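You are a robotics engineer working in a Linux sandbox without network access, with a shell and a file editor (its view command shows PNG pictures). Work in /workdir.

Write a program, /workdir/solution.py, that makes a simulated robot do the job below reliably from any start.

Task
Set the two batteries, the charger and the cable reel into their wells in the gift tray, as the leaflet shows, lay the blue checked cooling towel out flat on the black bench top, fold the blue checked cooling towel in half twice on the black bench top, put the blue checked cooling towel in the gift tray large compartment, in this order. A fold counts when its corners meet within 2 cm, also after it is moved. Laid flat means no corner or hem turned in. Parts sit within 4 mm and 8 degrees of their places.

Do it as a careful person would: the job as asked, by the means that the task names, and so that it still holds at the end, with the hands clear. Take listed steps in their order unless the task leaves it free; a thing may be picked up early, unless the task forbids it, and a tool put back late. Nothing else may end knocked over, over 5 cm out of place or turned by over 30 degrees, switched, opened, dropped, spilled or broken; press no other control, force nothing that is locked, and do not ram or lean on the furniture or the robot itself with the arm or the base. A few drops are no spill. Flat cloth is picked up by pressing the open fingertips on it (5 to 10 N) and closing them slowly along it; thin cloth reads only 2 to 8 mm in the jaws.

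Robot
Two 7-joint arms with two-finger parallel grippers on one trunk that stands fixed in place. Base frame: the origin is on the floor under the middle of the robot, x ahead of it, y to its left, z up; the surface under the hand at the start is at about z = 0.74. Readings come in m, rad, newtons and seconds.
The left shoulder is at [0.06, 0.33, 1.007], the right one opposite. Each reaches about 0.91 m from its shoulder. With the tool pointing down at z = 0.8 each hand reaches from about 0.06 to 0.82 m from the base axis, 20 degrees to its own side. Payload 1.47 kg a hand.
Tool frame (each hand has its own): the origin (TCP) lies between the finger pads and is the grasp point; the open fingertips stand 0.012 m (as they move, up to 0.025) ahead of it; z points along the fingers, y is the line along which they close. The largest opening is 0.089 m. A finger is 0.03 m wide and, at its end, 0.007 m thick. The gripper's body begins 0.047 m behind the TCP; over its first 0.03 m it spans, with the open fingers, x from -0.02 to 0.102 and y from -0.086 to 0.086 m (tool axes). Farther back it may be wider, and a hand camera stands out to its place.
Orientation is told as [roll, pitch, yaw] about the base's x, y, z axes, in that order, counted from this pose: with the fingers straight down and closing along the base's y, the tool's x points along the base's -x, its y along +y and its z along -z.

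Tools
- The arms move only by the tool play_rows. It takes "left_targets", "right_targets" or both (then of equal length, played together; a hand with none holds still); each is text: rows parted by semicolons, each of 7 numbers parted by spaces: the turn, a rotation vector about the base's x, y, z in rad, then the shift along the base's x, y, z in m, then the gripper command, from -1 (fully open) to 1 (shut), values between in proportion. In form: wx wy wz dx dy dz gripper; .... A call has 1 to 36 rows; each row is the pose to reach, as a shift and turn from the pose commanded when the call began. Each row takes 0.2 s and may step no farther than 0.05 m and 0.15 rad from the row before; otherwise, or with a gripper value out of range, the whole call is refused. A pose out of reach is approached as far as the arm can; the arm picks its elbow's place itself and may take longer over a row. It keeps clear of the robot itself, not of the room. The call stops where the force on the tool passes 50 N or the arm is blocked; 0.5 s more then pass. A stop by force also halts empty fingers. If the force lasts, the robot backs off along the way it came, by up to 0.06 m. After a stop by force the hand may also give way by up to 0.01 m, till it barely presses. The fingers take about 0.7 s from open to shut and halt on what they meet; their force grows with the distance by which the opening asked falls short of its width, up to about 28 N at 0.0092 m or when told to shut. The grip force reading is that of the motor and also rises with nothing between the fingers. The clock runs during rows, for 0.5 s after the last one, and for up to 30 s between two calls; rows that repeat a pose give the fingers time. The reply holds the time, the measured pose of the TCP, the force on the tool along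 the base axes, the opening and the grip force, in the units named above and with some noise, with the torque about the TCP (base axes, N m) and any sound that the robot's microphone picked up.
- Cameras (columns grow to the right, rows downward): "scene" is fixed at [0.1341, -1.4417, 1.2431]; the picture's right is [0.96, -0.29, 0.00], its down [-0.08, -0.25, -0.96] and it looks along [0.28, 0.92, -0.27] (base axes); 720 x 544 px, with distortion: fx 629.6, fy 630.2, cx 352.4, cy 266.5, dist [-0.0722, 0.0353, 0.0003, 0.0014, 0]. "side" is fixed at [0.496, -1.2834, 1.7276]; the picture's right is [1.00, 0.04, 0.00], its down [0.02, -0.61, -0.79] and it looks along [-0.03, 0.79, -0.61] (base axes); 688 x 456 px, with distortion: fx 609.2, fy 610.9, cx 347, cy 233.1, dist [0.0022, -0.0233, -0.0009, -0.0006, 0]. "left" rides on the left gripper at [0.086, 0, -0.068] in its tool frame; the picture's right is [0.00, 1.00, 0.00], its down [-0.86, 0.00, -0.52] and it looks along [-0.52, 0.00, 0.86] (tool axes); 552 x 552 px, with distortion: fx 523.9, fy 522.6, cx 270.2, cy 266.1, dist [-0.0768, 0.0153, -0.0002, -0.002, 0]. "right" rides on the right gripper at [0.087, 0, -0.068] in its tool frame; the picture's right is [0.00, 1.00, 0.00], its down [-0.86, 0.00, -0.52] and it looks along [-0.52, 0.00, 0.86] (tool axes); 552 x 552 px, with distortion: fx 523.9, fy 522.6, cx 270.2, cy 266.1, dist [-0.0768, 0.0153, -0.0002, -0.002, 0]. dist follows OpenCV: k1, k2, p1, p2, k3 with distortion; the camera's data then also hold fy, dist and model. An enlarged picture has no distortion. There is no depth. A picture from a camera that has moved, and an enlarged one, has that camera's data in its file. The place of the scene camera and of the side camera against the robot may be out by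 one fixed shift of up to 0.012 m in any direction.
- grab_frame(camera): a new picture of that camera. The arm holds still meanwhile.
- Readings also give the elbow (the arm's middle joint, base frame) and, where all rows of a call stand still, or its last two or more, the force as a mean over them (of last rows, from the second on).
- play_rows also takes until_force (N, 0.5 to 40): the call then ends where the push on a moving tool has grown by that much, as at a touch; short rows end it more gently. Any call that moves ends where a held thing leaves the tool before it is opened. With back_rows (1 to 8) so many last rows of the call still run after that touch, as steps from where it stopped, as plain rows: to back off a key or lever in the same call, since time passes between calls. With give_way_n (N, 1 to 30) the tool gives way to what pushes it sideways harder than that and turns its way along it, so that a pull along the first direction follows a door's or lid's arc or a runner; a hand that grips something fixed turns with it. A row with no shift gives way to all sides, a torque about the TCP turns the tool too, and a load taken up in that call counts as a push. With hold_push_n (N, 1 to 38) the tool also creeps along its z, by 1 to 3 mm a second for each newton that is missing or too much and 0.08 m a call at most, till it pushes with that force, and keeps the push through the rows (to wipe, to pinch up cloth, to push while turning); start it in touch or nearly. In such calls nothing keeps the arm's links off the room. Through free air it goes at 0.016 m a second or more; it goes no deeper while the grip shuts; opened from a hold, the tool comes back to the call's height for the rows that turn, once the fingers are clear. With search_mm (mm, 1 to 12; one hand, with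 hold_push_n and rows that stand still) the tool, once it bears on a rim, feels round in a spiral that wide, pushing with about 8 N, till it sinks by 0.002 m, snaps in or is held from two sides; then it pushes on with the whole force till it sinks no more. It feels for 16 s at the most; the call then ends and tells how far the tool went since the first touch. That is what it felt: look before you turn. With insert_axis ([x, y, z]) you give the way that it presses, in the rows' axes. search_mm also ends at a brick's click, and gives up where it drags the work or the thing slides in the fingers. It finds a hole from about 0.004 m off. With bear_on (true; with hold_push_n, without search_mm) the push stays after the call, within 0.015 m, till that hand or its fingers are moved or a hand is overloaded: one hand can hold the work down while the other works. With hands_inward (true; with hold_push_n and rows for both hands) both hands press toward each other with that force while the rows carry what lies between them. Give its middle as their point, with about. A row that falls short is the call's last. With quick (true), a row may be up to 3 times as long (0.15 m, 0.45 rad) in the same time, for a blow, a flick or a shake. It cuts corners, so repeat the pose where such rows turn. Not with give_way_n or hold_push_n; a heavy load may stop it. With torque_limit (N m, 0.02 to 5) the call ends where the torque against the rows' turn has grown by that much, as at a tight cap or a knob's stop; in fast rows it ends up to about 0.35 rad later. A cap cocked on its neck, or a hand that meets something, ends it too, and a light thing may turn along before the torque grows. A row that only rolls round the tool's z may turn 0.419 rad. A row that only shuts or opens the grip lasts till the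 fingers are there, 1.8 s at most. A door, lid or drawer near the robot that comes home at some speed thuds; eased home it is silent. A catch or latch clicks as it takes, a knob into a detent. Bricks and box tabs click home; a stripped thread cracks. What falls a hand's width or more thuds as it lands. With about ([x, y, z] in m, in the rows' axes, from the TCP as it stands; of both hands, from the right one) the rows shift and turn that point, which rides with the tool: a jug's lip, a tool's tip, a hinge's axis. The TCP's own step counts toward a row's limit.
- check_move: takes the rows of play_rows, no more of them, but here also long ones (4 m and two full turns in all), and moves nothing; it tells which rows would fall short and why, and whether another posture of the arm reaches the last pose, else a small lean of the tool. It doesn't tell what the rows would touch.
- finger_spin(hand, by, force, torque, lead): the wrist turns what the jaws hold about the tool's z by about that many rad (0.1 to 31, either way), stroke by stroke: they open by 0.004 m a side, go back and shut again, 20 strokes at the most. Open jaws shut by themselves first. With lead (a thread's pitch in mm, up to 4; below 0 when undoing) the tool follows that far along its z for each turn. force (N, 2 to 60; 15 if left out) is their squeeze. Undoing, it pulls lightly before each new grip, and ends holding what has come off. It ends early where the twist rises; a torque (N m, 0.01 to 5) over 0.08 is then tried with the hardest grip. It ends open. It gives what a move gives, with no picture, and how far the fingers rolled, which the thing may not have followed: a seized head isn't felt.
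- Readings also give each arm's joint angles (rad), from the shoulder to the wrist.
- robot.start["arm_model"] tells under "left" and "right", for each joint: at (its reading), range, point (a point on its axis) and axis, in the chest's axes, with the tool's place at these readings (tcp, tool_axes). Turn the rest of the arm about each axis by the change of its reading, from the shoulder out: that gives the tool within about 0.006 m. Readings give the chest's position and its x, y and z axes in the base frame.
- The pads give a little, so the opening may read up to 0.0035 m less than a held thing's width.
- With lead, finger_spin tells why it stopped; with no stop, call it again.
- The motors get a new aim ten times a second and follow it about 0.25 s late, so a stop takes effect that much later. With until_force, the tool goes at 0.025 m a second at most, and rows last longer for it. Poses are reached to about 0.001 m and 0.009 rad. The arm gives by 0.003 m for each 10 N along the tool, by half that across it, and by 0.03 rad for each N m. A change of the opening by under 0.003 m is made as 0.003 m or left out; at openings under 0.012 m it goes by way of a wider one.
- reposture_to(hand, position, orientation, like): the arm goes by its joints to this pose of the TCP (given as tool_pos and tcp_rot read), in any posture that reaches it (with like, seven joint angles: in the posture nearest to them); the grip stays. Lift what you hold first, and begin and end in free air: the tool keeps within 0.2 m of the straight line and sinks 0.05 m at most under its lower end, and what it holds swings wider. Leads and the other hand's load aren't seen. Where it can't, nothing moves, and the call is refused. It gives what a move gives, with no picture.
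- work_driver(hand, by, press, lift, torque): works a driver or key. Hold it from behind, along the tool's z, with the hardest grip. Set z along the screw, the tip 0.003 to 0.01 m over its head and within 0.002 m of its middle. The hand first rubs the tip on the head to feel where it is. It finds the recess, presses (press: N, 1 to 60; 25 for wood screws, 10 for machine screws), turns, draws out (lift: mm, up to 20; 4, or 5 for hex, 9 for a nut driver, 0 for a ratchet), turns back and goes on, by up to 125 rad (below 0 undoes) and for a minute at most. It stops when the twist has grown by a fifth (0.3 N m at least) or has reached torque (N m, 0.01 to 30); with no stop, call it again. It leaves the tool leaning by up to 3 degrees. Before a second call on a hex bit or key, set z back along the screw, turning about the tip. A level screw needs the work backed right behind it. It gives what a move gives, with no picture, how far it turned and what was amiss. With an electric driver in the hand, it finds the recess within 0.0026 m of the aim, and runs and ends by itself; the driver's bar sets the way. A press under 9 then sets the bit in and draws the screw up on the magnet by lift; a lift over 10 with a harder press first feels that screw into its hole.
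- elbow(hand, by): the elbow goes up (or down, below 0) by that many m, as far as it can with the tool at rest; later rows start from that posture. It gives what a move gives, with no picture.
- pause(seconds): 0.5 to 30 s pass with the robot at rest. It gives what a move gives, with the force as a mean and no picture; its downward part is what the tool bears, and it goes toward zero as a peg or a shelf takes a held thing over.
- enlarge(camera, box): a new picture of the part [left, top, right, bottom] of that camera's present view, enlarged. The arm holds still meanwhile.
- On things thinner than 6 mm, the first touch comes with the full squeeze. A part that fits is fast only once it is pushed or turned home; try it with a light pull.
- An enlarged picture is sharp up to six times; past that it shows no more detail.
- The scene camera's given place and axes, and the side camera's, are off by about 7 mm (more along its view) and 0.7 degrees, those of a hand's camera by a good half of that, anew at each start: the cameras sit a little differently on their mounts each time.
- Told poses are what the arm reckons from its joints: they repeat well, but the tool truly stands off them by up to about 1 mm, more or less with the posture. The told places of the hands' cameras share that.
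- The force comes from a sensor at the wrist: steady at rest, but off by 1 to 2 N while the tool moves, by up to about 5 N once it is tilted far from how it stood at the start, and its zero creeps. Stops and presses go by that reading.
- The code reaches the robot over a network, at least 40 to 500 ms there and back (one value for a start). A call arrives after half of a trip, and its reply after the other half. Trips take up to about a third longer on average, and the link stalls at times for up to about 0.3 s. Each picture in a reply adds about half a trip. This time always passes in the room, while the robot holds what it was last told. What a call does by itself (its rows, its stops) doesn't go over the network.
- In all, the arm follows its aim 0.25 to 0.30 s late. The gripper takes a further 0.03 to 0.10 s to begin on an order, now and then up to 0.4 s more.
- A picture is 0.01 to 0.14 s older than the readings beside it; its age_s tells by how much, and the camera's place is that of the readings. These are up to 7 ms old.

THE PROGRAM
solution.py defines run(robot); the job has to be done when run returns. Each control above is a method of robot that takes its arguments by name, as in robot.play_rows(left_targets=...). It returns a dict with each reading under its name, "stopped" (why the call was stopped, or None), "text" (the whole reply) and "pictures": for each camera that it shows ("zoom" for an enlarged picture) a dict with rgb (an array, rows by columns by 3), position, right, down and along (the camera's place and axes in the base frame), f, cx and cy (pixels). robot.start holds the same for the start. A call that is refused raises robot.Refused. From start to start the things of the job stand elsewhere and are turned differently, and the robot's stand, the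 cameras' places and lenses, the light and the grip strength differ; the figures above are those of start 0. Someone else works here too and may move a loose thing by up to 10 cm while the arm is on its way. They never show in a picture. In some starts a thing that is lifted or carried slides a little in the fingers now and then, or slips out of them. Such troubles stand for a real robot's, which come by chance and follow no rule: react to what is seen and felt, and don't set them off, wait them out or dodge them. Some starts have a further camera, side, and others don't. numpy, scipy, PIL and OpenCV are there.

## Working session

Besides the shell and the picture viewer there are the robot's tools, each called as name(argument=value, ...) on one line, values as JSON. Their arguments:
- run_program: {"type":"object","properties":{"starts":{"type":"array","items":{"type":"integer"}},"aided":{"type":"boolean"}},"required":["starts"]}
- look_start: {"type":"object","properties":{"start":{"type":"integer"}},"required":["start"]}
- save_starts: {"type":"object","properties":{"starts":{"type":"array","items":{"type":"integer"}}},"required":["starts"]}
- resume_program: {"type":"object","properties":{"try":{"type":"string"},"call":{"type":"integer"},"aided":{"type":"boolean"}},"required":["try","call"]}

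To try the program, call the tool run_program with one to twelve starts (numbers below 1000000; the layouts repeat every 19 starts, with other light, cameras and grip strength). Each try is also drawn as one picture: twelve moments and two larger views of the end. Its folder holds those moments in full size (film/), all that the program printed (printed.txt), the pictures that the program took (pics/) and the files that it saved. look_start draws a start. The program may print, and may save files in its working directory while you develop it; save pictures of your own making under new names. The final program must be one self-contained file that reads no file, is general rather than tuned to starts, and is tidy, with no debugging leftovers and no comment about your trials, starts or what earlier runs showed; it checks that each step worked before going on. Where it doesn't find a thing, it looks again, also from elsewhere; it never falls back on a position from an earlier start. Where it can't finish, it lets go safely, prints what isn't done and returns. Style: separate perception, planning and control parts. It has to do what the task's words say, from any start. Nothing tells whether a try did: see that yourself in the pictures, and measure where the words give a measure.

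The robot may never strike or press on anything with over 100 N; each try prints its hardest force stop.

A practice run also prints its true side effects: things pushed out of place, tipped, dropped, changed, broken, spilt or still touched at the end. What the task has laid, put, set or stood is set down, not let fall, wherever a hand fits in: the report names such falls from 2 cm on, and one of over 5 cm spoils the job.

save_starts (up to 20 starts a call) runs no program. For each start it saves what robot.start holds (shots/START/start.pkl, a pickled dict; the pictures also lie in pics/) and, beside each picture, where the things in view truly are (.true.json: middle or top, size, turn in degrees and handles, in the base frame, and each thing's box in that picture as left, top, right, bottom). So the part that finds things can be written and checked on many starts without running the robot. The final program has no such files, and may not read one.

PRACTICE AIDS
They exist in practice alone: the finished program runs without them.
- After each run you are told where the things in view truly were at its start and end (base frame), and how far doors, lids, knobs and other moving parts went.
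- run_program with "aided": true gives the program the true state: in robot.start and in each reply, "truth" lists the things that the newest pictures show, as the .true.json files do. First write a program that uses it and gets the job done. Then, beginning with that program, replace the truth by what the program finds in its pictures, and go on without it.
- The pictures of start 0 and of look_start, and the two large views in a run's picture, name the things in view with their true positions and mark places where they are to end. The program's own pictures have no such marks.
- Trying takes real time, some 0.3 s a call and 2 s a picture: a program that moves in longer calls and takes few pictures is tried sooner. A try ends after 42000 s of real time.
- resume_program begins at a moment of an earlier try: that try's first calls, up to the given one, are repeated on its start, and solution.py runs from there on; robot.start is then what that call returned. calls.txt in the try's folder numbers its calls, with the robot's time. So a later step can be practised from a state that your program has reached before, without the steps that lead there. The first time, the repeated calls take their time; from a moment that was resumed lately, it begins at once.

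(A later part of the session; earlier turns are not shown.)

```bash
cd /workdir/dev; cat c_cloth.py; cat a_head.py
```

```text
# ---------------------------------------------------------------- planning: the towel

HANGING = math.hypot(TOWEL_LONG, TOWEL_SHORT)
PACKED_BEARING = -math.atan2(*QUARTER)  # of the folded towel's diagonal toward its closed corner, in the tray


@dataclass
class WorkArea:
    """The free part of the bench, left of the tray, where the towel is laid out with its long edges across."""
    edge: float
    tray: Tray

    @property
    def right(self):
        return self.tray.centre[1] + TRAY_HALF[1]

    @property
    def near(self):
        return max(self.edge + 0.03, 0.275)

    @property
    def far(self):
        return self.near + TOWEL_SHORT

    @property
    def middle(self):
        """As far from the tray and the leaflet as the right arm's reach to the towel's corners and middle allows."""
        x, y = SHOULDER["right"]
        in_reach = min(y + aside + math.sqrt(max(0.68 ** 2 - (ahead - x) ** 2, 0.0))
                       for ahead, aside in ((self.far, TOWEL_LONG / 2), (self.near + TOWEL_SHORT / 2, 0.0)))
        return max(np.clip(in_reach, self.right + 0.24, self.right + 0.35), 0.03)

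    @property
    def centre(self):
        return np.array([self.far - TOWEL_SHORT / 2, self.middle])

    def shows_bench(self, view, points):
        """Which points on the bench are hidden by neither the tray nor the leaflet."""
        free = points[..., 0] > self.edge + 0.002
        for height in (0.0, 0.03, 0.1, 0.2):
            above = points + (view.centre - points) * height / (view.centre[2] - BENCH_Z)
            free &= ~self.tray.covers(above, 0.004) if height < 0.05 else True
            free &= ~self.tray.in_leaflet_zone(above)
        return free


def tip_pose(hand, xy, height, yaw, lean=(0.0, 0.0), opening=0.0):
    """The pose that has the fingertips at this height over a spot on the bench."""
    tips, lead = at_height(xy, BENCH_Z + height), fingertip_lead(opening)
    pose = within_reach(hand, Pose(tips + lead * UP, yaw, lean, opening))
    return pose.but(p=tips - lead * pose.axes[:, 2])


def tips_of(pose):
    """Where the fingertips are, with their height counted from the bench."""
    return pose.p + fingertip_lead(pose.opening) * pose.axes[:, 2] - BENCH_Z * UP


def jaw_yaw(hand, spot, turn=0.0):
    """The yaw that sets the jaws across the cloth's edge and leaves the wrist most play for a turn."""
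    return wrap(angle_of(spot.inward) + math.pi / 2, middle_yaw(hand, spot.p) - turn / 2, math.pi)


def leading_yaw(hand, spot):
    """The yaw that has the inner finger on the side from which the wrist can make every turn of a lay."""
    middle = middle_yaw(hand, spot.p)
    return np.clip(wrap(angle_of(spot.inward) - math.pi / 2, middle), middle - 2.8, middle + 2.8)


@dataclass
class Grip:
    """A way to pinch cloth: the inner finger holds it down while the outer one sweeps its edge up into a loop.

    `depth` is how far inside the edge the inner finger stands, `thick` how thick the cloth lies there. With a
    `scoop` the hand tips by that angle as the finger meets the edge, which then stands up straight and gets no crease."""
    opening: float
    depth: float
    push: float
    thick: float
    scoop: float = 0.0

    def pose(self, hand, spot, yaw, opening, height, tip=0.0):
        lean = tip - self.thick / (max(opening, 0.018) + 0.007)
        radius = opening / 2 + 0.007
        return tip_pose(hand, spot.p + spot.inward * (self.depth + 0.007 - radius * math.cos(tip)),
                        height + radius * math.sin(tip), yaw, lean * spot.inward, opening)

    def start(self, hand, spot, yaw):
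        return self.pose(hand, spot, yaw, self.opening, 0.005 + self.thick)

    def levelled(self, lever):
        """The grip tipped toward the finger that bears less, given how far inward of their middle the load acts."""
        return replace(self, thick=self.thick + (0.0006 + 0.1 * self.thick) * np.clip((lever - 0.007) / 0.02, -1, 1))

    def closing(self, hand, spot, yaw, height):
        first, last = (self.opening, 0.0), (0.01 + self.thick, 0.0)
        stations = np.linspace(first, last, 7)
        if self.scoop:
            met = self.depth - 0.004 - min(spot.blunt, 0.006)
            knots = [first, (met, 0.0), (met - 0.002, self.scoop), (0.016, self.scoop), last]
            stations = np.vstack([np.linspace(a, b, rows, endpoint=False) for a, b, rows in zip(knots, knots[1:], (5, 8, 2, 5))] + [last])
        return [self.pose(hand, spot, yaw, opening, height + 0.0005 * (opening - self.opening) / self.opening, tip)
                for opening, tip in stations[1:]]


CORNER_GRIP = Grip(0.05, 0.032, 7, 0.0008)
SCOOP_GRIP = Grip(0.05, 0.034, 5, 0.0008, 0.5)
TWO_LAYER_GRIP = Grip(0.06, 0.044, 9, 0.002)
FOUR_LAYER_GRIP = Grip(0.056, 0.038, 9, 0.004)
PLEAT_GRIP = Grip(0.045, 0.0225, 7, 0.0)  # both fingers on the cloth: it takes the top layer only
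SMOOTHING_GRIP = Grip(0.014, 0.066, 3, -0.003)  # the inner finger bears, the outer one passes just over the cloth


def smoothing_path(hand, corner, shift, height, sweep):
    """The poses that slide the top layer by a shift, hold it there and pass the outer finger over its corner."""
    grip, yaw = replace(SMOOTHING_GRIP, depth=max(SMOOTHING_GRIP.depth, 2 * corner.blunt + 0.028)), jaw_yaw(hand, corner)
    stations = [(share, grip.opening) for share in np.linspace(0, 1, 6)]
    stations += [(1.0, opening) for opening in np.linspace(grip.opening, 0.086, 11)[1:] if sweep]
    return [grip.pose(hand, replace(corner, p=corner.p + share * shift), yaw, opening, height) for share, opening in stations]


def brushing_plan(corner):
    """For the towel folded twice, with this open corner: where the left hand holds it, and the right hand's strokes."""
    def at(depth, across):
        return corner.p + [depth, across] @ corner.edges

    across = corner.edges[1]
    hold = tip_pose("left", at(0.074, 0.16), 0.012, wrap(angle_of(-across), 1.5 * math.pi), 0.45 * across, 0.08)
    strokes = [(at(0.074, 0.085), at(0.074, -0.015)), (at(0.122, 0.09), at(0.122, -0.015)), (at(0.05, 0.085), at(0.0, -0.012))]
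    return hold, strokes


def offset_to_lower(top, outer, noted=None):
    """How far the top layer's corner has to go to lie on the lower one, which was `noted` before it was covered."""
    showing = outer.edges @ (outer.p - top.p)
    hidden = np.maximum(outer.edges @ (noted.p - top.p), 0.0) if noted else np.zeros(2)
    return np.where(showing < -0.003, showing + 0.001, hidden) @ outer.edges


def bearing_point(load, pose):
    """Where, counted from between the fingertips, a load on them (force, torque about the TCP) acts."""
    moment = load[3:] - np.cross(fingertip_lead(pose.opening) * pose.axes[:, 2], load[:3])
    return left_of(moment[:2]) / max(load[2], 2.0)


def can_pinch(hand, spot, tray, grip=CORNER_GRIP):
    """Whether the hand reaches the spot upright, and its fingers find level ground there."""
    pose = grip.start(hand, spot, jaw_yaw(hand, spot))
    fingers = pose.p[:2] + np.array([[x, y] for x in np.linspace(-0.018, 0.018, 19) for y in np.linspace(-0.045, 0.045, 46)]
                                    ) @ np.array([left_of(spot.inward), spot.inward])
    return np.linalg.norm(pose.lean) < grip.thick / grip.opening + 0.025 and tray.ground_under(fingers).max() <= TRAY_FLOOR


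def pleat_spot(cloth, tray):
    """A hand and a place well inside the towel's outline where it can pinch."""
    outline = np.float32(cv2.convexHull(np.float32(cloth)))
    for p in sorted(cloth[::23], key=lambda p: -cv2.pointPolygonTest(outline, tuple(p), True)):
        for hand in sorted(HANDS, key=lambda hand: np.linalg.norm(p - SHOULDER[hand])):
            spot = Corner(p, heading(tray.yaw))
            if can_pinch(hand, spot, tray, PLEAT_GRIP):
                return hand, spot
    return None, None


def side_by_side(xy, height, span, yaws):
    return {hand: tip_pose(hand, (xy[0], xy[1] + SIDE[hand] * span / 2), height, yaws[hand]) for hand in HANDS}


def as_paths(stations):
    return {hand: [poses[hand] for poses in stations] for hand in stations[0]}


def laying_line(start, end, length):
    """Places and heights along which a hanging cloth is laid down, dragging its lower end a little."""
    way = unit(end - start)
    return [(start, length + 0.03), (end - way * length, length - 0.01), (end - way * 0.03, 0.04), (end, 0.006)]


def fold_arc(hand, start, goal, turn, lean, rise, end_height):
    """The poses that take a held edge over to its goal, too low to lift the crease."""
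    stations = ((0.06, 0.3 * rise, 0.0), (0.25, 0.8 * rise, 0.3), (0.5, rise, 0.6), (0.75, 0.8 * rise, 0.9),
                (0.92, 0.35 * rise, 1.0), (1.0, end_height, 1.0))
    origin = tips_of(start)[:2]
    return [tip_pose(hand, origin + (goal - origin) * share, height, start.yaw + turn * min(1.0, share / 0.9), lean * tip)
            for share, height, tip in stations]


def towing_path(hand, start, bearing, tray):
    """The poses that tow the folded towel by its closed corner into the large compartment.

    It follows like a trailer: its axle is steered along a curve that comes in over the tray's near left corner."""
    drawbar, final = 0.14, tray.yaw + PACKED_BEARING + 0.05
    first = tips_of(start)[:2] - drawbar * heading(bearing)
    last = tray.points([0.071, -0.015, 0.0])[:2] - drawbar * heading(final)
    way = np.linalg.norm(last - first)
    knots = [first, first + 0.5 * way * heading(bearing), last - 0.85 * way * heading(final), last]
    curve, shares = BPoly(np.array(knots)[:, None], [0, 1]), np.linspace(0, 1, 600)
    bearings = np.unwrap([angle_of(tangent) for tangent in curve(shares, 1)])
    places = curve(shares) + drawbar * np.array([heading(angle) for angle in bearings])
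    run = np.concatenate([[0.0], np.cumsum(np.linalg.norm(np.diff(places, axis=0), axis=1))])
    poses = []
    for k in np.searchsorted(run, np.linspace(0, run[-1], 2 + round(run[-1] / 0.018))[1:] - 1e-9):
        left = run[-1] - run[k]
        off_tray = np.max(np.abs(tray.local(places[k])) - TRAY_HALF)
        height = min(np.interp(off_tray, [0.04, 0.12], [0.065, 0.04]), 0.03 + 0.35 * left, 0.025 + 0.7 * run[k])
        lean = 0.25 * min(1.0, run[k] / 0.07, 0.3 + left / 0.12) * heading(bearings[k])
        poses.append(tip_pose(hand, places[k], height, start.yaw + bearings[k] - bearings[0], lean))
    return poses


def near_corners(sheet, area):
    """The two corners at the ends of the near long edge, by hand, if they are to be seen."""
    corners = [corner for corner in sheet.corners if corner.score > 0.6]
    if sheet.shape and sheet.area > 0.8 * TOWEL_LONG * TOWEL_SHORT:
        corners += [corner for corner in sheet.shape.corners if corner.blunt < 0.02]
    for left, right in itertools.permutations(corners, 2):
        across = angle_of(left.p - right.p)
        if (abs(left.gap_to(right) - TOWEL_LONG + 0.02) < 0.04 and math.sin(across) > 0.3
                and left.inward @ heading(across - 2.36) > 0.9 and right.inward @ heading(across - 0.79) > 0.9
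                and can_pinch("left", left, area.tray) and can_pinch("right", right, area.tray)):
            return {"left": left, "right": right}
    return None


def lies_on_top(sheet, corner):
    """Whether, of a towel folded along a diagonal, the half with its near right corner is the upper one."""
    along = heading(angle_of(corner.inward) + math.pi / 4)
    other = heading(angle_of(along) - 0.29)
    overlap = corner.p + 0.15 * along - 0.08 * left_of(along)
    strengths = [np.abs(sheet.check_waves(overlap - 0.045 * (way - left_of(way)), way, -left_of(way), 0.09)).sum()
                 for way in (along, other)]
    note("on top", strengths)
    return strengths[0] > strengths[1]
import contextlib
import functools
import itertools
import math
from dataclasses import dataclass, replace

import cv2
import numpy as np
from scipy import ndimage
from scipy.interpolate import BPoly
from scipy.optimize import least_squares
from scipy.spatial.transform import Rotation

HANDS = ("left", "right")
SIDE = {"left": 1, "right": -1}
FULL_OPENING = 0.089
TOOL_DOWN = np.diag([-1.0, 1.0, -1.0])
SHOULDER = {"left": np.array([0.06, 0.33]), "right": np.array([0.06, -0.33])}
UP = np.array([0.0, 0.0, 1.0])
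BENCH_Z = 0.74
LEAST_STRETCH, MOST_STRETCH = 0.14, 0.625
MOUNT_SPREAD = np.array([0.003, 0.003, 0.003, 0.005, 0.005, 0.005])


def unit(v):
    v = np.asarray(v, float)
    return v / max(np.linalg.norm(v), 1e-12)


def heading(angle):
    return np.array([math.cos(angle), math.sin(angle)])


def angle_of(v):
    return math.atan2(v[1], v[0])


def wrap(angle, around=0.0, period=2 * math.pi):
    """The equivalent of an angle that lies nearest to `around`."""
    return around + (angle - around + period / 2) % period - period / 2


def left_of(v):
    return np.array([-v[1], v[0]])


def at_height(xy, z):
    return np.array([xy[0], xy[1], z])


def bounding_box(outline):
    """The smallest rectangle round an outline: its middle, the direction of its length, its length and width."""
    middle, sides, turn = cv2.minAreaRect(np.float32(outline * 1000))
    yaw = math.radians(turn) + (math.pi / 2 if sides[0] < sides[1] else 0.0)
    return np.array(middle) / 1000, yaw, max(sides) / 1000, min(sides) / 1000


def disc(size):
    return cv2.getStructuringElement(cv2.MORPH_ELLIPSE, (round(size) | 1,) * 2)


@dataclass
class Pose:
    """A hand's state: TCP, turn about the vertical (not wrapped), lean and jaw opening.

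    `lean` points the way the wrist is tipped away from the TCP; its length is the angle."""
    p: np.ndarray
    yaw: float
    lean: np.ndarray = (0.0, 0.0)
    opening: float = FULL_OPENING

    def __post_init__(self):
        self.p = np.array(self.p, float)
        self.lean = np.array(self.lean, float)

    @property
    def axes(self):
        tip = Rotation.from_rotvec([-self.lean[1], self.lean[0], 0.0])
        return (tip * Rotation.from_rotvec([0.0, 0.0, self.yaw])).as_matrix() @ TOOL_DOWN

    @staticmethod
    def from_axes(p, axes, near_yaw, opening):
        back = -axes[:, 2]
        lean = unit(back[:2]) * math.acos(np.clip(back[2], -1, 1))
        upright = Rotation.from_rotvec([lean[1], -lean[0], 0.0]).as_matrix() @ axes
        return Pose(p, wrap(angle_of(-upright[:2, 0]), near_yaw), lean, opening)

    def but(self, **changes):
        return replace(self, **changes)

    def shifted(self, shift):
        return replace(self, p=self.p + shift)

    def at_z(self, z):
        return replace(self, p=at_height(self.p, z))

    def toward(self, other, share):
        def mix(a, b):
            return a + (b - a) * share
        return Pose(mix(self.p, other.p), mix(self.yaw, other.yaw), mix(self.lean, other.lean),
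                    mix(self.opening, other.opening))

    def turn_to(self, other):
        return abs(other.yaw - self.yaw) + np.linalg.norm(other.lean - self.lean)


def arm_stretch(hand, pose):
    """How far the wrist joint has to be from the shoulder for this pose."""
    along = pose.axes[:, 2]
    d = pose.p - 0.247 * along - at_height(SHOULDER[hand], 1.007)
    return math.hypot(d @ along, np.linalg.norm(np.cross(d, along)) - 0.076)


def wrist_offset(hand, pose):
    return pose.p[:2] - 0.247 * pose.axes[:2, 2] - SHOULDER[hand]


def within_reach(hand, pose):
    """The pose, leant toward the shoulder or away from it as far as is needed to reach it."""
    home = unit(SHOULDER[hand] - pose.p[:2]) * (1 if arm_stretch(hand, pose) > MOST_STRETCH else -1)
    for extra in np.arange(0.0, 1.1, 0.02):
        leant = pose.but(lean=pose.lean + extra * home)
        if LEAST_STRETCH < arm_stretch(hand, leant) <= MOST_STRETCH and np.linalg.norm(wrist_offset(hand, leant)) > 0.18:
            return leant
    return pose
```

```bash
cd /workdir/dev; cat b_cloth.py
```

```text
# ---------------------------------------------------------------- perception: the towel

TOWEL_LONG, TOWEL_SHORT = 0.395, 0.295
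FLAT, HALF, QUARTER = (TOWEL_SHORT, TOWEL_LONG), (0.148, TOWEL_LONG), (0.149, 0.2)  # depth and width on the bench
CHECK = 0.03
CLOTH_Z = BENCH_Z + 0.001


def find_bench_edge(view):
    """How far ahead the bench begins, as told by the brown strip along its edge. None if that is not seen."""
    ahead = np.arange(0.12, 0.6, 0.002)
    x, y = np.meshgrid(ahead, view.on_level(view.middle, BENCH_Z)[0, 1] + np.linspace(-0.1, 0.1, 51), indexing="ij")
    points = np.dstack([x, y, np.full(x.shape, BENCH_Z)])
    red, _, blue = np.moveaxis(view.sample(points), -1, 0)
    brown = ndimage.uniform_filter1d(np.median((red - blue) / (red + blue + 10), axis=1), 3)
    ridge = (brown - np.maximum(np.roll(brown, 6), np.roll(brown, -6))) * (view.shows(points, 15).mean(axis=1) > 0.7)
    return ahead[ridge.argmax()] if ridge.max() > 0.05 else None


@dataclass(eq=False)
class Corner:
    """A corner of the towel's outline. `blunt` is how much of its tip is missing (m)."""
    p: np.ndarray
    inward: np.ndarray
    blunt: float = 0.0
    score: float = 0.0

    @property
    def edges(self):
        """The directions in which its two edges leave it, counter-clockwise."""
        return np.array([heading(angle_of(self.inward) + turn) for turn in (-math.pi / 4, math.pi / 4)])

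    def gap_to(self, other):
        return np.linalg.norm(self.p - other.p)


@dataclass
class Shape:
    """The four-sided figure that an outline follows, counter-clockwise from its near right corner.

    `ragged` is how far the outline strays from its sides, away from the corners."""
    corners: list
    ragged: float

    @property
    def points(self):
        return np.array([corner.p for corner in self.corners])

    @property
    def middle(self):
        return self.points.mean(axis=0)

    @property
    def sides(self):
        return np.linalg.norm(np.roll(self.points, -1, axis=0) - self.points, axis=1)

    def middle_of(self, side):
        """The middle of a side, facing inward."""
        index = ("right", "far", "left", "near").index(side)
        a, b = self.points[index], self.points[(index + 1) % 4]
        return Corner((a + b) / 2, left_of(unit(b - a)))

    def is_like(self, size, slack=0.012):
        """Whether it is a neat rectangle of this depth and width."""
        return np.abs(self.sides - size * 2).max() < slack and self.ragged < 0.8 * slack


def fit_line(points):
    """A point on the best line through some points, its direction from first to last, and the scatter."""
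    middle = points.mean(axis=0)
    _, spread, axes = np.linalg.svd(points - middle, full_matrices=False)
    return middle, axes[0] * np.sign(axes[0] @ (points[-1] - points[0])), spread[1] / math.sqrt(len(points))


def crossing(a, along_a, b, along_b):
    return a + along_a * ((b - a) @ left_of(along_b)) / (along_a @ left_of(along_b))


class Sheet:
    """The towel as one picture shows it, mapped onto a level plane. `allowed` tells where it may lie."""
    SPACING = 0.002

    def __init__(self, view, allowed, z=CLOTH_Z):
        self.view, self.z = view, z
        middle = view.on_level(view.middle, z)[0]
        self.cell = max(np.linalg.norm(at_height(middle, z) - view.centre) / 480, 0.0005)
        self.origin = middle - 340 * self.cell
        grid = self.origin + self.cell * np.stack(np.meshgrid(np.arange(680), np.arange(680)), axis=-1)
        grid = np.dstack([grid, np.full(grid.shape[:2], z)])
        self.rgb = cv2.GaussianBlur(view.sample(grid), (0, 0), 0.8)
        self.known = view.shows(grid) & allowed(grid)
        self.blueness = (self.rgb[..., 2] - self.rgb[..., 0]) / (self.rgb[..., 2] + self.rgb[..., 0] + 20)
        self.mask = self._segment()
        self.area = self.mask.sum() * self.cell ** 2
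        self.outline, self.sure = self._trace()

    def _segment(self):
        blue = self.known & (self.blueness > 0.17) & (self.rgb[..., 2] > 50)
        if blue.sum() < 100:
            return np.zeros_like(blue)
        light = self.rgb[..., 2]
        size = round(0.07 / self.cell) | 1
        near = cv2.dilate(blue.astype(np.uint8), np.ones((size, size))) > 0
        ground = np.median(light[self.known & ~near]) if (self.known & ~near).any() else 40.0
        level = ground + 0.4 * (np.median(light[blue]) - ground)
        mask = self.known & near & ((light > level) | (self.blueness > 0.12) & (light > (level + ground) / 2))
        labels, count = ndimage.label(cv2.morphologyEx(mask.astype(np.uint8), cv2.MORPH_OPEN, np.ones((3, 3))))
        if not count:
            return np.zeros_like(blue)
        return ndimage.binary_fill_holes(labels == 1 + np.argmax(ndimage.sum(blue, labels, range(1, count + 1))))

    def _trace(self):
        """The outline, counter-clockwise at even spacing, and where it is not just the end of the view."""
        contours, _ = cv2.findContours(self.mask.astype(np.uint8), cv2.RETR_EXTERNAL, cv2.CHAIN_APPROX_NONE)
        if self.area < 4e-4:
            return np.zeros((0, 2)), np.zeros(0, bool)
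        cells = max(contours, key=len).reshape(-1, 2)[::-1]
        points = self.origin + self.cell * ndimage.gaussian_filter1d(cells.astype(float), 1.0, axis=0, mode="wrap")
        run = np.concatenate([[0], np.cumsum(np.linalg.norm(np.diff(points, axis=0), axis=1))])
        at = np.arange(0, run[-1], self.SPACING)
        outline = np.column_stack([np.interp(at, run, points[:, k]) for k in (0, 1)])
        return outline, self.value(cv2.erode(self.known.astype(np.uint8), np.ones((7, 7))), outline) > 0

    def lies_as(self, other):
        return np.linalg.norm(self.outline.mean(axis=0) - other.outline.mean(axis=0)) < 0.003

    def value(self, image, points):
        cells = np.clip(np.round((np.asarray(points) - self.origin) / self.cell).astype(int), 0, len(image) - 1)
        return image[cells[..., 1], cells[..., 0]]

    def check_waves(self, p, first, second, size=CHECK):
        """The check's waves along two directions in a square patch: size near 1 where it lies flat and square."""
        steps = np.arange(0.002, 0.002 + size, 0.001) + 0.0005
        patch = self.value(self.blueness, p + steps[:, None, None] * first + steps[:, None] * second)
        patch = (patch - patch.mean()) / (patch.std() + 1e-3)
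        wave = np.exp(-2j * math.pi * steps / CHECK)
        return 2.3 * np.array([(patch.mean(axis=1) * wave).mean(), (patch.mean(axis=0) * wave).mean()]) * math.sqrt(2)

    def corner_at(self, index, skip, span):
        """The corner formed by the outline's stretches before and after a point, if they are square."""
        lines = []
        for way in (1, -1):
            at = (index + way * np.arange(round(skip / self.SPACING), round(span / self.SPACING) + 1)) % len(self.outline)
            if not self.sure[at].all():
                return None
            lines.append(fit_line(self.outline[at]))
        (a, first, rough_a), (b, second, rough_b) = lines
        skew = wrap(angle_of(second) - angle_of(first) - math.pi / 2)
        if abs(skew) > 0.4 or max(rough_a, rough_b) > 0.0015:
            return None
        p, inward = crossing(a, first, b, second), unit(first + second)
        score = np.abs(self.check_waves(p, first, second)).min() - 1.2 * abs(skew) - 250 * max(rough_a, rough_b)
        return Corner(p, inward, self.bluntness(p, inward), score)

    def bluntness(self, p, inward):
        offsets = self.outline - p
        return max(0.0, np.min(offsets[np.linalg.norm(offsets, axis=1) < 0.06] @ inward, initial=0.06))

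    def corners(self):
        """The outline's square corners at which the check runs with both edges, best first."""
        count, found = len(self.outline), []
        if count < 60:
            return []
        before, after = self.outline - np.roll(self.outline, 15, axis=0), np.roll(self.outline, -15, axis=0) - self.outline
        turn = np.arctan2(before[:, 0] * after[:, 1] - before[:, 1] * after[:, 0], np.sum(before * after, axis=1))
        for index in np.flatnonzero(turn > 0.7)[::2]:
            for skip, span, handicap in ((0.005, 0.03, 0.1), (0.006, 0.05, 0.0), (0.02, 0.06, 0.1)):
                corner = self.corner_at(index, skip, span)
                if corner and corner.blunt < 0.03:
                    found.append(replace(corner, score=corner.score - handicap))
        found.sort(key=lambda corner: -corner.score)
        best = []
        for corner in found:
            if corner.score > -0.2 and all(np.linalg.norm(corner.p - other.p) > 0.025 for other in best):
                best.append(corner)
        return best

    def corner_phases(self):
        """For each corner of the flat towel, the phases with which the check's waves leave it along its edges."""
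        points, sides = self.shape.points, []
        for a, b in zip(points, np.roll(points, -1, axis=0)):
            along = unit(b - a)
            sides.append(np.mean([self.check_waves(a + along * at, along, left_of(along), 2 * CHECK)[1]
                                  for at in np.arange(CHECK, np.linalg.norm(b - a) - 3 * CHECK, CHECK)]))
        return [np.angle([sides[k - 1], sides[k]]) for k in range(4)]

    def corner_by_check(self, guess, phases):
        """Where, within half a check of a guess, the top layer's check has its corner. A bent tip does not affect this."""
        corner, skip = guess, 0.014
        for _ in range(2):
            middle = corner.p + (skip + CHECK) * corner.edges.sum(axis=0)
            turned = [Corner(middle, heading(angle_of(guess.inward) + turn)) for turn in np.arange(-0.25, 0.26, 0.01)]
            waves = [self.check_waves(middle - CHECK * c.edges.sum(axis=0), *c.edges, 2 * CHECK) for c in turned]
            best, wave = max(zip(turned, waves), key=lambda pair: np.abs(pair[1]).sum())
            depth = wrap(CHECK + (np.angle(wave) - phases) * CHECK / (2 * math.pi), best.edges @ (middle - guess.p), CHECK)
            corner = Corner(middle - depth @ best.edges, best.inward, score=np.abs(wave).min())
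        return corner

    def edge_near(self, p, across, along):
        """How far `across` from a point the cloth begins, on a short stretch `along` from there. This also holds in the tray."""
        steps = np.arange(-0.035, 0.025, 0.0005)
        points = p + steps[:, None, None] * across + np.arange(0.012, 0.047, 0.001)[:, None] * along
        blue = np.percentile(self.value(self.blueness, points), 65, axis=1)
        ground = max(blue[:6].mean(), 0.0)
        return steps[np.argmax(blue > ground + 0.3 * (np.percentile(blue[-60:], 15) - ground) + 0.02)]

    def outermost(self, corner):
        """The corner that the edges of all layers together make near a given one."""
        depths = [self.edge_near(corner.p, *edges) for edges in (corner.edges, corner.edges[::-1])]
        return Corner(corner.p + depths @ corner.edges, corner.inward)

    def stack_at(self, guess, phases, edge, checks):
        """At a corner where layers lie on each other: the top layer's corner and the outermost one.

        The top layer's check is followed along one `edge` from some `checks` away, where its crease keeps it in place."""
        outer = self.outermost(self.outermost(guess))
        along, across = outer.edges[edge], outer.edges[1 - edge]
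        start = outer.p + (checks * CHECK + 0.007) * along
        top = replace(outer, p=start + (self.edge_near(start, across, along) + 0.003) * across)
        for _ in range(checks):
            top = self.corner_by_check(top, phases)
            top.p -= CHECK * top.edges[edge]
        return self.corner_by_check(top, phases), outer

    def tip_at(self, p):
        """The outline's point `p` as a corner that faces the cloth around it."""
        cloth = self.origin + self.cell * np.argwhere(self.mask)[::7, ::-1]
        return Corner(p, unit((cloth[np.linalg.norm(cloth - p, axis=1) < 0.05] - p).sum(axis=0)))

    def tip_farthest_from(self, p):
        tip = self.tip_at(self.outline[np.argmax(np.linalg.norm(self.outline - p, axis=1))])
        return next((corner for corner in self.corners if corner.score > 0.6 and corner.gap_to(tip) < 0.02), tip)

    def shape(self):
        """The four-sided figure that fits the outline, or None where that is nothing like a rectangle."""
        if len(self.outline) < 60:
            return None
        box = cv2.minAreaRect(np.float32(self.outline * 1000))
        if self.area < 0.75e-6 * box[1][0] * box[1][1]:
            return None
        points = cv2.boxPoints(box).astype(float) / 1000
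        points = points[np.argsort([angle_of(p - points.mean(axis=0)) for p in points])]
        for band in (0.04, 0.012, 0.006):
            lines, ragged = [], 0.0
            for a, b in zip(points, np.roll(points, -1, axis=0)):
                along, off = ((self.outline - a) @ np.column_stack([unit(b - a), left_of(unit(b - a))])).T
                beside = (along > 0.022) & (along < np.linalg.norm(b - a) - 0.022) & (off < 0.06)
                near = np.flatnonzero(beside & (np.abs(off) < band))
                if len(near) < 12:
                    return None
                lines.append(fit_line(self.outline[near[np.argsort(along[near])]])[:2])
                ragged = max(ragged, np.abs(off[beside]).max())
            points = np.array([crossing(*lines[k - 1], *lines[k]) for k in range(4)])
        inwards = [unit(lines[k][1] - lines[k - 1][1]) for k in range(4)]
        return Shape([Corner(p, inward, self.bluntness(p, inward)) for p, inward in zip(points, inwards)], ragged)


def blue_cloth(view, tray):
    """Points on the towel's blue checks. Unlike a Sheet, this also holds on the light ground of the tray."""
    cells = np.stack(np.meshgrid(np.arange(-150, 151), np.arange(-150, 151)), axis=-1)
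    points = view.on_level(view.middle, BENCH_Z)[0] + 0.002 * cells
    points = np.dstack([points, np.full(points.shape[:2], TRAY_FLOOR + 0.005)])
    red, _, blue = np.moveaxis(view.sample(points, cv2.GaussianBlur(view.rgb, (0, 0), 1.2)), -1, 0)
    among_wells = tray.covers(points, 0.01) & (tray.local(points)[..., 1] < DIVIDER_Y - 0.004)
    mask = (blue - red > 0.1 * (blue + red + 40)) & view.shows(points) & ~among_wells & ~tray.in_leaflet_zone(points)
    mask = cv2.morphologyEx(mask.astype(np.uint8), cv2.MORPH_OPEN, disc(3))
    labels, count = ndimage.label(cv2.morphologyEx(mask, cv2.MORPH_CLOSE, disc(13)))
    return max((points[labels == label][:, :2] for label in range(1, count + 1)), key=len, default=np.zeros((0, 2)))


def is_folded_twice(cloth):
    if len(cloth) < 1000:
        return False
    _, _, length, width = bounding_box(cloth)
    return -0.025 < length - QUARTER[1] < 0.022 and -0.025 < width - QUARTER[0] < 0.022


def in_compartment(cloth, tray):
    return np.all(np.abs(tray.local(cloth) - [0.0, COMPARTMENT_Y]) < COMPARTMENT_HALF + 0.003)


def leading_corner(cloth, near):
    """The corner of a folded towel that is nearest to a place, and the bearing of the diagonal toward it."""
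    middle, lie, length, width = bounding_box(cloth)
    along, across = (way * np.sign(way @ (near - middle)) for way in (heading(lie), left_of(heading(lie))))
    diagonal = along * length + across * width
    return Corner(middle + diagonal / 2, -unit(along + across)), angle_of(diagonal)
```

```bash
cd /workdir/dev; cat d_ctl.py dbg2.py xlib.py x16.py x17.py x5.py mkr.py
```

```text
# ---------------------------------------------------------------- control
class Arms:
    """Moves the hands through poses and keeps the newest readings."""

    def __init__(self, robot):
        self.robot = robot
        self.reading = robot.start
        self.pose = {}
        for hand in HANDS:
            self.pose[hand] = Pose(np.zeros(3), 0.0, opening=robot.start[hand + "_opening"])
        self._take(robot.start)

    def _take(self, reply):
        self.reading = reply
        for hand, old in self.pose.items():
            axes = Rotation.from_euler("xyz", reply[hand + "_tcp_rot"]).as_matrix() @ TOOL_DOWN
            self.pose[hand] = Pose.from_axes(reply[hand + "_tool_pos"], axes, old.yaw, old.opening)

    def opening(self, hand):
        return self.reading[hand + "_opening"]

    def force(self, hand):
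        return np.array(self.reading.get(hand + "_mean force", self.reading[hand + "_force"]))

    def load(self, hand):
        return np.concatenate([self.force(hand), self.reading[hand + "_wrist_torque"]])

    def _rows(self, hand, poses):
        start = self.pose[hand]
        rows = []
        for pose in poses:
            turn = Rotation.from_matrix(pose.axes @ start.axes.T).as_rotvec()
            grip = np.clip(1 - 2 * pose.opening / FULL_OPENING, -1, 1)
            rows.append(" ".join("%.5f" % v for v in (*turn, *(pose.p - start.p), grip)))
        return "; ".join(rows)

    def _sample(self, paths, step, turn, jaw):
        """Cuts the hands' waypoint lists into rows of equal number."""
        rows = {hand: [] for hand in paths}
        last = {hand: self.pose[hand] for hand in paths}
        for goals in zip(*paths.values()):
            goals = dict(zip(paths, goals))
            count = max(max(np.linalg.norm(goals[h].p - last[h].p) / step,
                            last[h].turn_to(goals[h]) / turn,
                            abs(goals[h].opening - last[h].opening) / jaw) for h in paths)
            count = max(1, math.ceil(count - 1e-6))
            for hand in paths:
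                rows[hand] += [last[hand].toward(goals[hand], (k + 1) / count) for k in range(count)]
            last = goals
        return rows

    def move(self, paths, step=0.04, turn=0.14, jaw=0.03, settle=0, **options):
        """Takes each hand through its waypoints. Returns why it stopped early, or None."""
        paths = {h: [p] if isinstance(p, Pose) else list(p) for h, p in paths.items()}
        for hand in paths:
            paths[hand] += paths[hand][-1:] * settle
        for _ in range(8):
            rows = self._sample(paths, step, turn, jaw)
            count = min(36, *map(len, rows.values()))
            while count > 1 and any(self.pose[h].turn_to(p) > 3.0 for h in rows for p in rows[h][:count]):
                count -= 1
            reply = self.robot.play_rows(
                **{h + "_targets": self._rows(h, rows[h][:count]) for h in rows}, **options)
            for hand in rows:
                old, new = self.pose[hand], rows[hand][count - 1]
                self.pose[hand] = old.but(yaw=(old.yaw + new.yaw) / 2, opening=new.opening)
            self._take(reply)
            paths = {hand: rows[hand][count:] for hand in rows}
            if reply["stopped"] or not any(paths.values()):
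                break
        return reply["stopped"]

    def pause(self, seconds):
        self._take(self.robot.pause(seconds=seconds))

    def swing(self, hand, pose):
        """Takes a hand to a pose by its joints, ending with the elbow up and the wrist untwisted."""
        azimuth = angle_of(wrist_offset(hand, pose))
        side = -1 if hand == "left" else 1
        like = [side * azimuth, -0.1, 0.0, 1.9, 0.0, 1.2, side * (azimuth - pose.yaw) - math.pi]
        turn = Rotation.from_matrix(pose.axes @ TOOL_DOWN).as_euler("xyz")
        reply = self.robot.reposture_to(hand=hand, position=pose.p.tolist(), orientation=turn.tolist(), like=like)
        self.pose[hand] = self.pose[hand].but(yaw=pose.yaw)
        self._take(reply)

    def is_twisted(self, hand):
        joints = self.reading[hand + "_joint angles"]
        return abs(joints[2]) > 0.9 or abs(joints[4]) > 0.7 or joints[5] < 0

    def straighten(self, hand):
        """Brings a drifted arm back to its plain posture, with the hand where it is."""
        if self.is_twisted(hand):
            with contextlib.suppress(self.robot.Refused):
                self.swing(hand, self.pose[hand])

    def approach(self, goals):
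        """Takes empty hands to their goals; long ways are made by the joints, so that the arms arrive untwisted."""
        for hand, goal in goals.items():
            now = self.pose[hand]
            if self.is_twisted(hand) or np.linalg.norm((goal.p - now.p)[:2]) > 0.15 or now.turn_to(goal) > 1.7:
                self.move({hand: within_reach(hand, now.at_z(max(now.p[2], 0.9)))})
                with contextlib.suppress(self.robot.Refused):
                    self.swing(hand, within_reach(hand, goal.at_z(max(goal.p[2], 0.92))))
        return self.travel(goals, clear=0.83)

    def is_at(self, hand, pose):
        return np.linalg.norm(self.pose[hand].p - pose.p) < 0.008 and self.pose[hand].turn_to(pose) < 0.06

    def travel(self, goals, clear=0.0):
        """Takes hands through free air, no lower on the way than `clear`, and sees that they arrive."""
        paths = {}
        for hand, goal in goals.items():
            now = self.pose[hand]
            path = [now.at_z(max(now.p[2], clear)), goal.at_z(max(goal.p[2], clear)), goal]
            paths[hand] = [within_reach(hand, pose) for pose in path]
        for _ in range(2):
            if self.move(paths) and any(np.linalg.norm(self.force(hand)) > 15 for hand in goals):
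                self.move({hand: self.pose[hand].shifted(0.05 * UP) for hand in goals})
            if all(self.is_at(hand, path[-1]) for hand, path in paths.items()):
                return True
            paths = {hand: path[1:] or path for hand, path in paths.items()}
        for hand, path in paths.items():
            if not self.is_at(hand, path[-1]):
                self.move({hand: self.pose[hand].at_z(max(self.pose[hand].p[2], 0.9))})
                try:
                    self.swing(hand, path[-1].at_z(max(path[-1].p[2], 0.9)))
                except self.robot.Refused:
                    return False
                self.move({hand: path[-1]})
        return all(self.is_at(hand, path[-1]) for hand, path in paths.items())


class Eyes:
    """Takes pictures with the hands' cameras and keeps what is known about their mounts."""

    def __init__(self, robot):
        self.robot = robot
        self.mount = {hand: np.zeros(6) for hand in HANDS}

    def look(self, hand):
        return View(self.robot.grab_frame(camera=hand)["pictures"][hand], self.mount[hand])


# ---- debug layer (not in the final file)
import time, pickle
T0 = time.time()
np.set_printoptions(precision=3, suppress=True, linewidth=200)
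def _fmt(x):
    if isinstance(x, (float, np.floating)): return "%.3f" % x
    if isinstance(x, (tuple, list)): return "(" + " ".join(_fmt(v) for v in x) + ")"
    return str(x)
def note(*a):
    with open("log.txt", "a") as f: f.write(" ".join(_fmt(x) for x in a) + "\n")
class _D: n = 0; calls = 0; truth = None; arms = None; area = None
_take0 = Arms._take
def _take(s, r): _D.arms = s; _take0(s, r)
Arms._take = _take
_move0 = Arms.move
def _move(s, paths, **k):
    r = _move0(s, paths, **k)
    for h, p in paths.items():
        g = p if isinstance(p, Pose) else list(p)[-1]
        if not r and 'hold_push_n' not in k and (np.linalg.norm(g.p - s.pose[h].p) > 0.009 or g.turn_to(s.pose[h]) > 0.05):
            note('SHORT', h, g.p, g.yaw, g.lean, s.pose[h].p, s.pose[h].yaw, s.pose[h].lean, s.reading[h + '_joint angles'])
    if r and 'changed by as much' not in r: note('STOP', r, s.reading['clock'], *[s.pose[h].p for h in paths])
    return r
Arms.move = _move
def _look(s, hand):
    r = s.robot.grab_frame(camera=hand)
    pic = dict(r['pictures'][hand]); pic['truth'] = _D.truth = r.get('truth'); pic['mount'] = s.mount[hand]
    if _D.area: pic['area'] = (_D.area.edge, _D.area.tray.centre, _D.area.tray.yaw)
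    pic['pose'] = {h: vars(p) for h, p in _D.arms.pose.items()}
    pickle.dump(pic, open('snap_%03d_%s.pkl' % (_D.n, hand), 'wb')); _D.n += 1
    return View(pic, s.mount[hand])
Eyes.look = _look
def trace(cls, *names):
    for name in names:
        def wrapped(*a, _f=getattr(cls, name), _n=name, **k):
            r = _f(*a, **k)
            d = (r.p, r.yaw, r.misfit * 1000) if isinstance(r, Part) else r if isinstance(r, (bool, float, type(None), np.bool_)) else type(r).__name__
            note('<', _n, 'snap', _D.n, 't %.0f real %.0f' % (_D.arms.reading['clock'], time.time() - T0), d)
            return r
        setattr(cls, name, wrapped)
_fm = fit_mount
def fit_mount(s):
    m, e = _fm(s); note('mount', s[0][1].kind.name, (m * 1000).round(1), e.round(1)); return m, e
trace(Bench, 'get_to_know')
trace(PartSetter, 'try_to_set')
def check_held(e, tray, old, o):
    ts = [t for t in _D.truth or [] if e.kind.name in t['name']]
    t = min(ts, key=lambda t: np.linalg.norm(t['centre'] - e.p), default=None)
    note('held', e.kind.name[:3], _D.n - 1, t and ((t['centre'] - e.p) * 1000).round(1), t and t['tilt'], 'o', o, 'tray', ((tray.centre - old.centre) * 1000).round(1), tray.quality)
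STILL = 1.0
def towel_truth():
    t = [t for t in _D.truth or [] if 'towel' in t['name']]
    if not t: return t
    c = np.array(t[0]['own_corners']); d = np.linalg.norm(c[:, None] - c, axis=2).max()
    return (str(c.round(3).tolist()).replace(' ', ''), t[0].get('lies_open'), 'spread %.0f' % (d * 1000) if d < 0.1 else '')
def resumed_bench(robot):
    """Rebuilds the program's state at a resumed moment from /workdir/dev/state."""
    b = Bench(robot)
    for h, sg in (('left', 1), ('right', -1)):
        j = robot.start[h + '_joint angles']
        b.arms.pose[h].yaw = wrap(b.arms.pose[h].yaw, angle_of(wrist_offset(h, b.arms.pose[h])) + sg * (math.pi + j[6]))
        if b.arms.opening(h) < 0.012 and robot.start[h + '_grip_force'] > 10: b.arms.pose[h].opening = 0.
    return b
LAPS = 2
mm = lambda v: (np.asarray(v) * 1000).round().astype(int)
def tips():
    t = [t for t in _D.truth or [] if 'towel' in t['name']]
    if not t: return ''
    c = np.array(t[0]['own_corners']); D = np.linalg.norm(c[:, None] - c, axis=2); f = lambda v: '%d,%d,%d' % tuple(mm(v))
    if D.max() < .15: return ' '.join(f(v - [*c.mean(0)[:2], .741]) for v in c) + ' SPREAD %.0f' % (D.max() * 1000)
    o = np.argsort(c[:, 1]); return ' '.join('%d%d:%s z%d' % (*sorted(p), f(c[max(p)] - c[min(p)]), 1000 * c[p, 2].max() - 741) for p in (o[:2], o[2:]))
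trace(Spreader, 'lay_out', 'lay_triangle', 'trail')
_sv = ClothHandler.survey
def _survey(s, *a, **k):
    _D.area = s.area
    r = _sv(s, *a, **k); sh = r.shape
    note('survey', _D.n - 1, 'call', _D.calls, r.area / TOWEL_LONG / TOWEL_SHORT, sh and ((sh.sides * 1000).round(), round(sh.ragged * 1000), [round(c.blunt * 1000) for c in sh.corners]), *((towel_truth() or []) if r.area > .07 or not sh else [tips()])); return r
ClothHandler.survey = _survey
def zoom(a, h, box=(176, 270, 376, 470)):
    r = a.robot.enlarge(camera=h, box=list(box))
    pic = dict(r['pictures']['zoom']); pic['truth'] = _D.truth = r.get('truth')
    pickle.dump(pic, open('snap_%03d_z%s.pkl' % (_D.n, h[0]), 'wb')); _D.n += 1
def peek(cloth, tag, hand='left'):
    cloth.eyes.look(hand); note(tag, _D.n - 1, *(towel_truth() or []), *[(tips_of(cloth.arms.pose[h]), cloth.arms.force(h)) for h in HANDS if cloth.holds(h)])
class Counting:
    def __init__(s, robot): s._r = robot
    def __getattr__(s, n):
        v = getattr(s._r, n)
        if n in ('start', 'Refused'): return v
        def f(**k):
            _D.calls += 1; return v(**k)
        return f
def scene(c, p, half=45, cam='scene'):
    pic = c.arms.robot.grab_frame(camera=cam)['pictures'][cam]; u, v = View(pic).pixels(p)
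    r = c.arms.robot.enlarge(camera=cam, box=[int(u - half), int(v - half), int(u + half), int(v + half)])
    pic = dict(r['pictures']['zoom']); pic['truth'] = _D.truth = r.get('truth')
    pickle.dump(pic, open('snap_%03d_zs.pkl' % _D.n, 'wb')); _D.n += 1
_tr0 = Arms.travel
def _travel(s, goals, clear=0.0):
    j0 = {h: s.reading[h + '_joint angles'] for h in goals}
    r = _tr0(s, goals, clear)
    for h in goals:
        j = s.reading[h + '_joint angles']
        if JOINTS and (abs(j[2]) > 0.7 or abs(j[4]) > 0.7): note('J', h, s.pose[h].p, s.pose[h].yaw, np.round(j0[h][:6], 1), np.round(j[:6], 1))
    return r
Arms.travel = _travel
JOINTS = False
def true_part(kind, xy):
    ts = [t for t in _D.truth or [] if kind.name in t['name']]
    if kind is BATTERY and len(ts) > 1: return [(t['centre'], t['tilt']) for t in ts]
    return [(t['centre'], t['yaw'], t['tilt']) for t in ts]
trace(PartSetter, 'clear_tray', 'take_out')
def rel(tag, cloth=None, hand=None):
    """corners relative to the lowest one, mm"""
    t = [t for t in _D.truth or [] if 'towel' in t['name']]
    if not t: return note(tag, _D.n - 1, 'no truth')
    c = np.array(t[0]['own_corners']); d = np.linalg.norm(c[:, None] - c, axis=2).max()
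    note(tag, _D.n - 1, c.mean(0)[:2], ' '.join('%d,%d,%d' % tuple(v) for v in ((c - [*c.mean(0)[:2], .741]) * 1000).round()), 'SPREAD %.0f' % (d * 1000))
def corners_rel(tag, corner, hand_tip=None):
    t = [t for t in _D.truth or [] if 'towel' in t['name']]
    if not t: return note(tag, 'no truth')
    c = np.array(t[0]['own_corners']); d = np.linalg.norm(c[:, None] - c, axis=2).max()
    f = lambda v: '%d,%d,%d' % (*mm(corner.edges @ (v[:2] - corner.p)), mm(v[2] - .741))
    note(tag, _D.n - 1, ' '.join(map(f, c)), 'SPREAD %.0f' % (d * 1000), '' if hand_tip is None else 'tips ' + f(hand_tip + BENCH_Z * UP))
def feel(c, hand, corner, depths):
    a, yaw, out = c.arms, jaw_yaw(hand, corner), []
    at = lambda d, h: tip_pose(hand, corner.p + d * corner.inward, h, yaw)
    a.approach({hand: at(depths[0], .04)})
    for d in depths:
        a.move({hand: at(d, .016)}, step=.015); a.move({hand: at(d, .012)}, settle=3); f0 = a.force(hand)[2]
        a.move({hand: at(d, 0.)}, step=.002, until_force=3)
        z = tips_of(a.pose[hand])[2]
        a.move({hand: a.pose[hand]}, settle=5, hold_push_n=4)
        out.append('%d:%.1f/%.1f(%.1f)' % (mm(d), z * 1000, tips_of(a.pose[hand])[2] * 1000, a.force(hand)[2] - f0))
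        a.move({hand: at(d, .016)})
    a.move({hand: at(d, .07)}); note('feel', *out)
_pinch = ClothHandler.pinch
def _p(s, grip, spots, yaws):
    r = _pinch(s, grip, spots, yaws)
    for h in spots: zoom(s.arms, h, (126, 230, 426, 530))
    t = [t for t in _D.truth or [] if 'towel' in t['name']]
    if t: note('gripped', _D.n - 1, *[mm(min(np.array(t[0]['own_corners']) - tips_of(s.arms.pose[h]) - BENCH_Z * UP, key=np.linalg.norm)) for h in spots])
    return r
ClothHandler.pinch = _p
def run(robot):
    name, c, f = resume(robot); a = c.arms
    sheet = f.sheet = c.sheet(c.eyes.look('left')); c.last_seen = sheet.shape.middle
    if not f.fold_lengthwise() or P.get('stop') == 1: return
    if not f.fold_across(): return
    c.bench.park('right'); feel(c, 'left', f.sheet.outermost(f.sheet.shape.corners[0]), [.015, .03, .045, .08])
    if P.get('stop') != 2: note(f.put_in_tray())
def run(robot):
    name, c, f = resume(robot); a = c.arms
    sheet = f.sheet = c.sheet(c.eyes.look('left')); c.last_seen = sheet.shape.middle
    near_right, far_right, far_left, near_left = map(sheet.corner_by_check, sheet.shape.corners, f.phases)
    spots = {"left": far_left, "right": far_right}; yaws = {h: jaw_yaw(h, spots[h], -SIDE[h] * math.pi / 2) for h in HANDS}
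    grip = replace(SCOOP_GRIP, **P.get('grip', {}))
    seen = c.hover_over(grip, spots, yaws)
    if P.get('local', 1): spots = seen
    grips = c.press_on(grip, spots, yaws)
    def Z(tag):
        for h in HANDS: zoom(a, h, (156, 260, 396, 500))
        C = np.array([t for t in _D.truth if 'towel' in t['name']][0]['own_corners'])
        out = []
        for h in HANDS:
            q = min(C, key=lambda v: np.linalg.norm(v[:2] - spots[h].p)); p = a.pose[h]; w = p.axes[:, 1] * np.sign(p.axes[:2, 1] @ spots[h].inward)
            o = tips_of(p) - w * a.opening(h) / 2
            out += ['tip', mm([(q[:2] - spots[h].p) @ spots[h].inward, q[2] - BENCH_Z]), 'finger', mm([(o[:2] - spots[h].p) @ spots[h].inward, o[2]]), a.force(h)[2].round(1)]
        note(tag, _D.n - 2, *out)
    Z('down')
    paths = {h: grips[h].closing(h, spots[h], yaws[h], tips_of(a.pose[h])[2]) for h in HANDS}
    for i, j in ((0, 5), (5, 9), (9, 13), (13, 15), (15, 20)):
        a.move({h: paths[h][i:j] for h in HANDS}, hold_push_n=grip.push); Z('row %d' % j)
_run = run
_ci = ClothHandler.__init__
def _init(s, b):
    _ci(s, b); note('edge', s.area.edge, s.area.middle, 'call', _D.calls); _D.area = s.area
    pickle.dump((b.tray.centre, b.tray.yaw, b.eyes.mount, s.area.edge), open('state.pkl', 'wb'))
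ClothHandler.__init__ = _init
trace(ClothHandler, 'shake_out'); trace(Folder, 'put_in_tray')
def run(robot):
    _run(Counting(robot)); note('END', _D.arms.reading['clock'], time.time() - T0)
"""python3 mkr.py x14.py 'PARAMS' run:call:flatsnap ... -> solution.py with the states embedded (keyed by clock)"""
import sys,glob,pickle,subprocess,numpy as np,os
cache=pickle.load(open('states.pkl','rb')) if os.path.exists('states.pkl') else {}
for a in sys.argv[3:]:
    from t18 import sheet_of
    run,call,snap=a.split(':'); r,s=run.split('s'); d='/workdir/runs/%s_start%s/'%(r,s)
    t=[float(l.split()[1]) for l in open(d+'calls.txt') if l.split()[0]==call][0]
    c,y,m,e=pickle.load(open(d+'state.pkl','rb'))
    ph=np.array(sheet_of(glob.glob(d+'snap_%03d_*.pkl'%int(snap))[0])[0].corner_phases()).tolist() if snap.isdigit() else [v for v in cache.values() if v[0]==snap][0][6]
    cache[t]=(run,c.tolist(),float(y),{k:v.tolist() for k,v in m.items()},float(e),int(call),ph)
pickle.dump(cache,open('states.pkl','wb'))
open('_st.py','w').write('STATES = %r\nP = dict(%s)\n'%(cache,sys.argv[2])+'''
def resume(robot):
    name, c, y, m, e, call, ph = STATES[min(STATES, key=lambda t: abs(t - robot.start['clock']))]
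    b = resumed_bench(Counting(robot)); b.tray = Tray(np.array(c), y); b.eyes.mount = {k: np.array(v) for k, v in m.items()}
    b.find_edge = lambda: e; _D.calls = call
    pickle.dump((b.tray.centre, b.tray.yaw, b.eyes.mount, e), open('state.pkl', 'wb'))
    c = ClothHandler(b); _D.area = c.area; note(name, P)
    f = Folder.__new__(Folder); f.cloth, f.arms, f.area, f.phases = c, c.arms, c.area, [np.array(v) for v in ph]
    return name, c, f
''')
subprocess.run(['./mk.sh','_st.py','xlib.py',sys.argv[1]])
```

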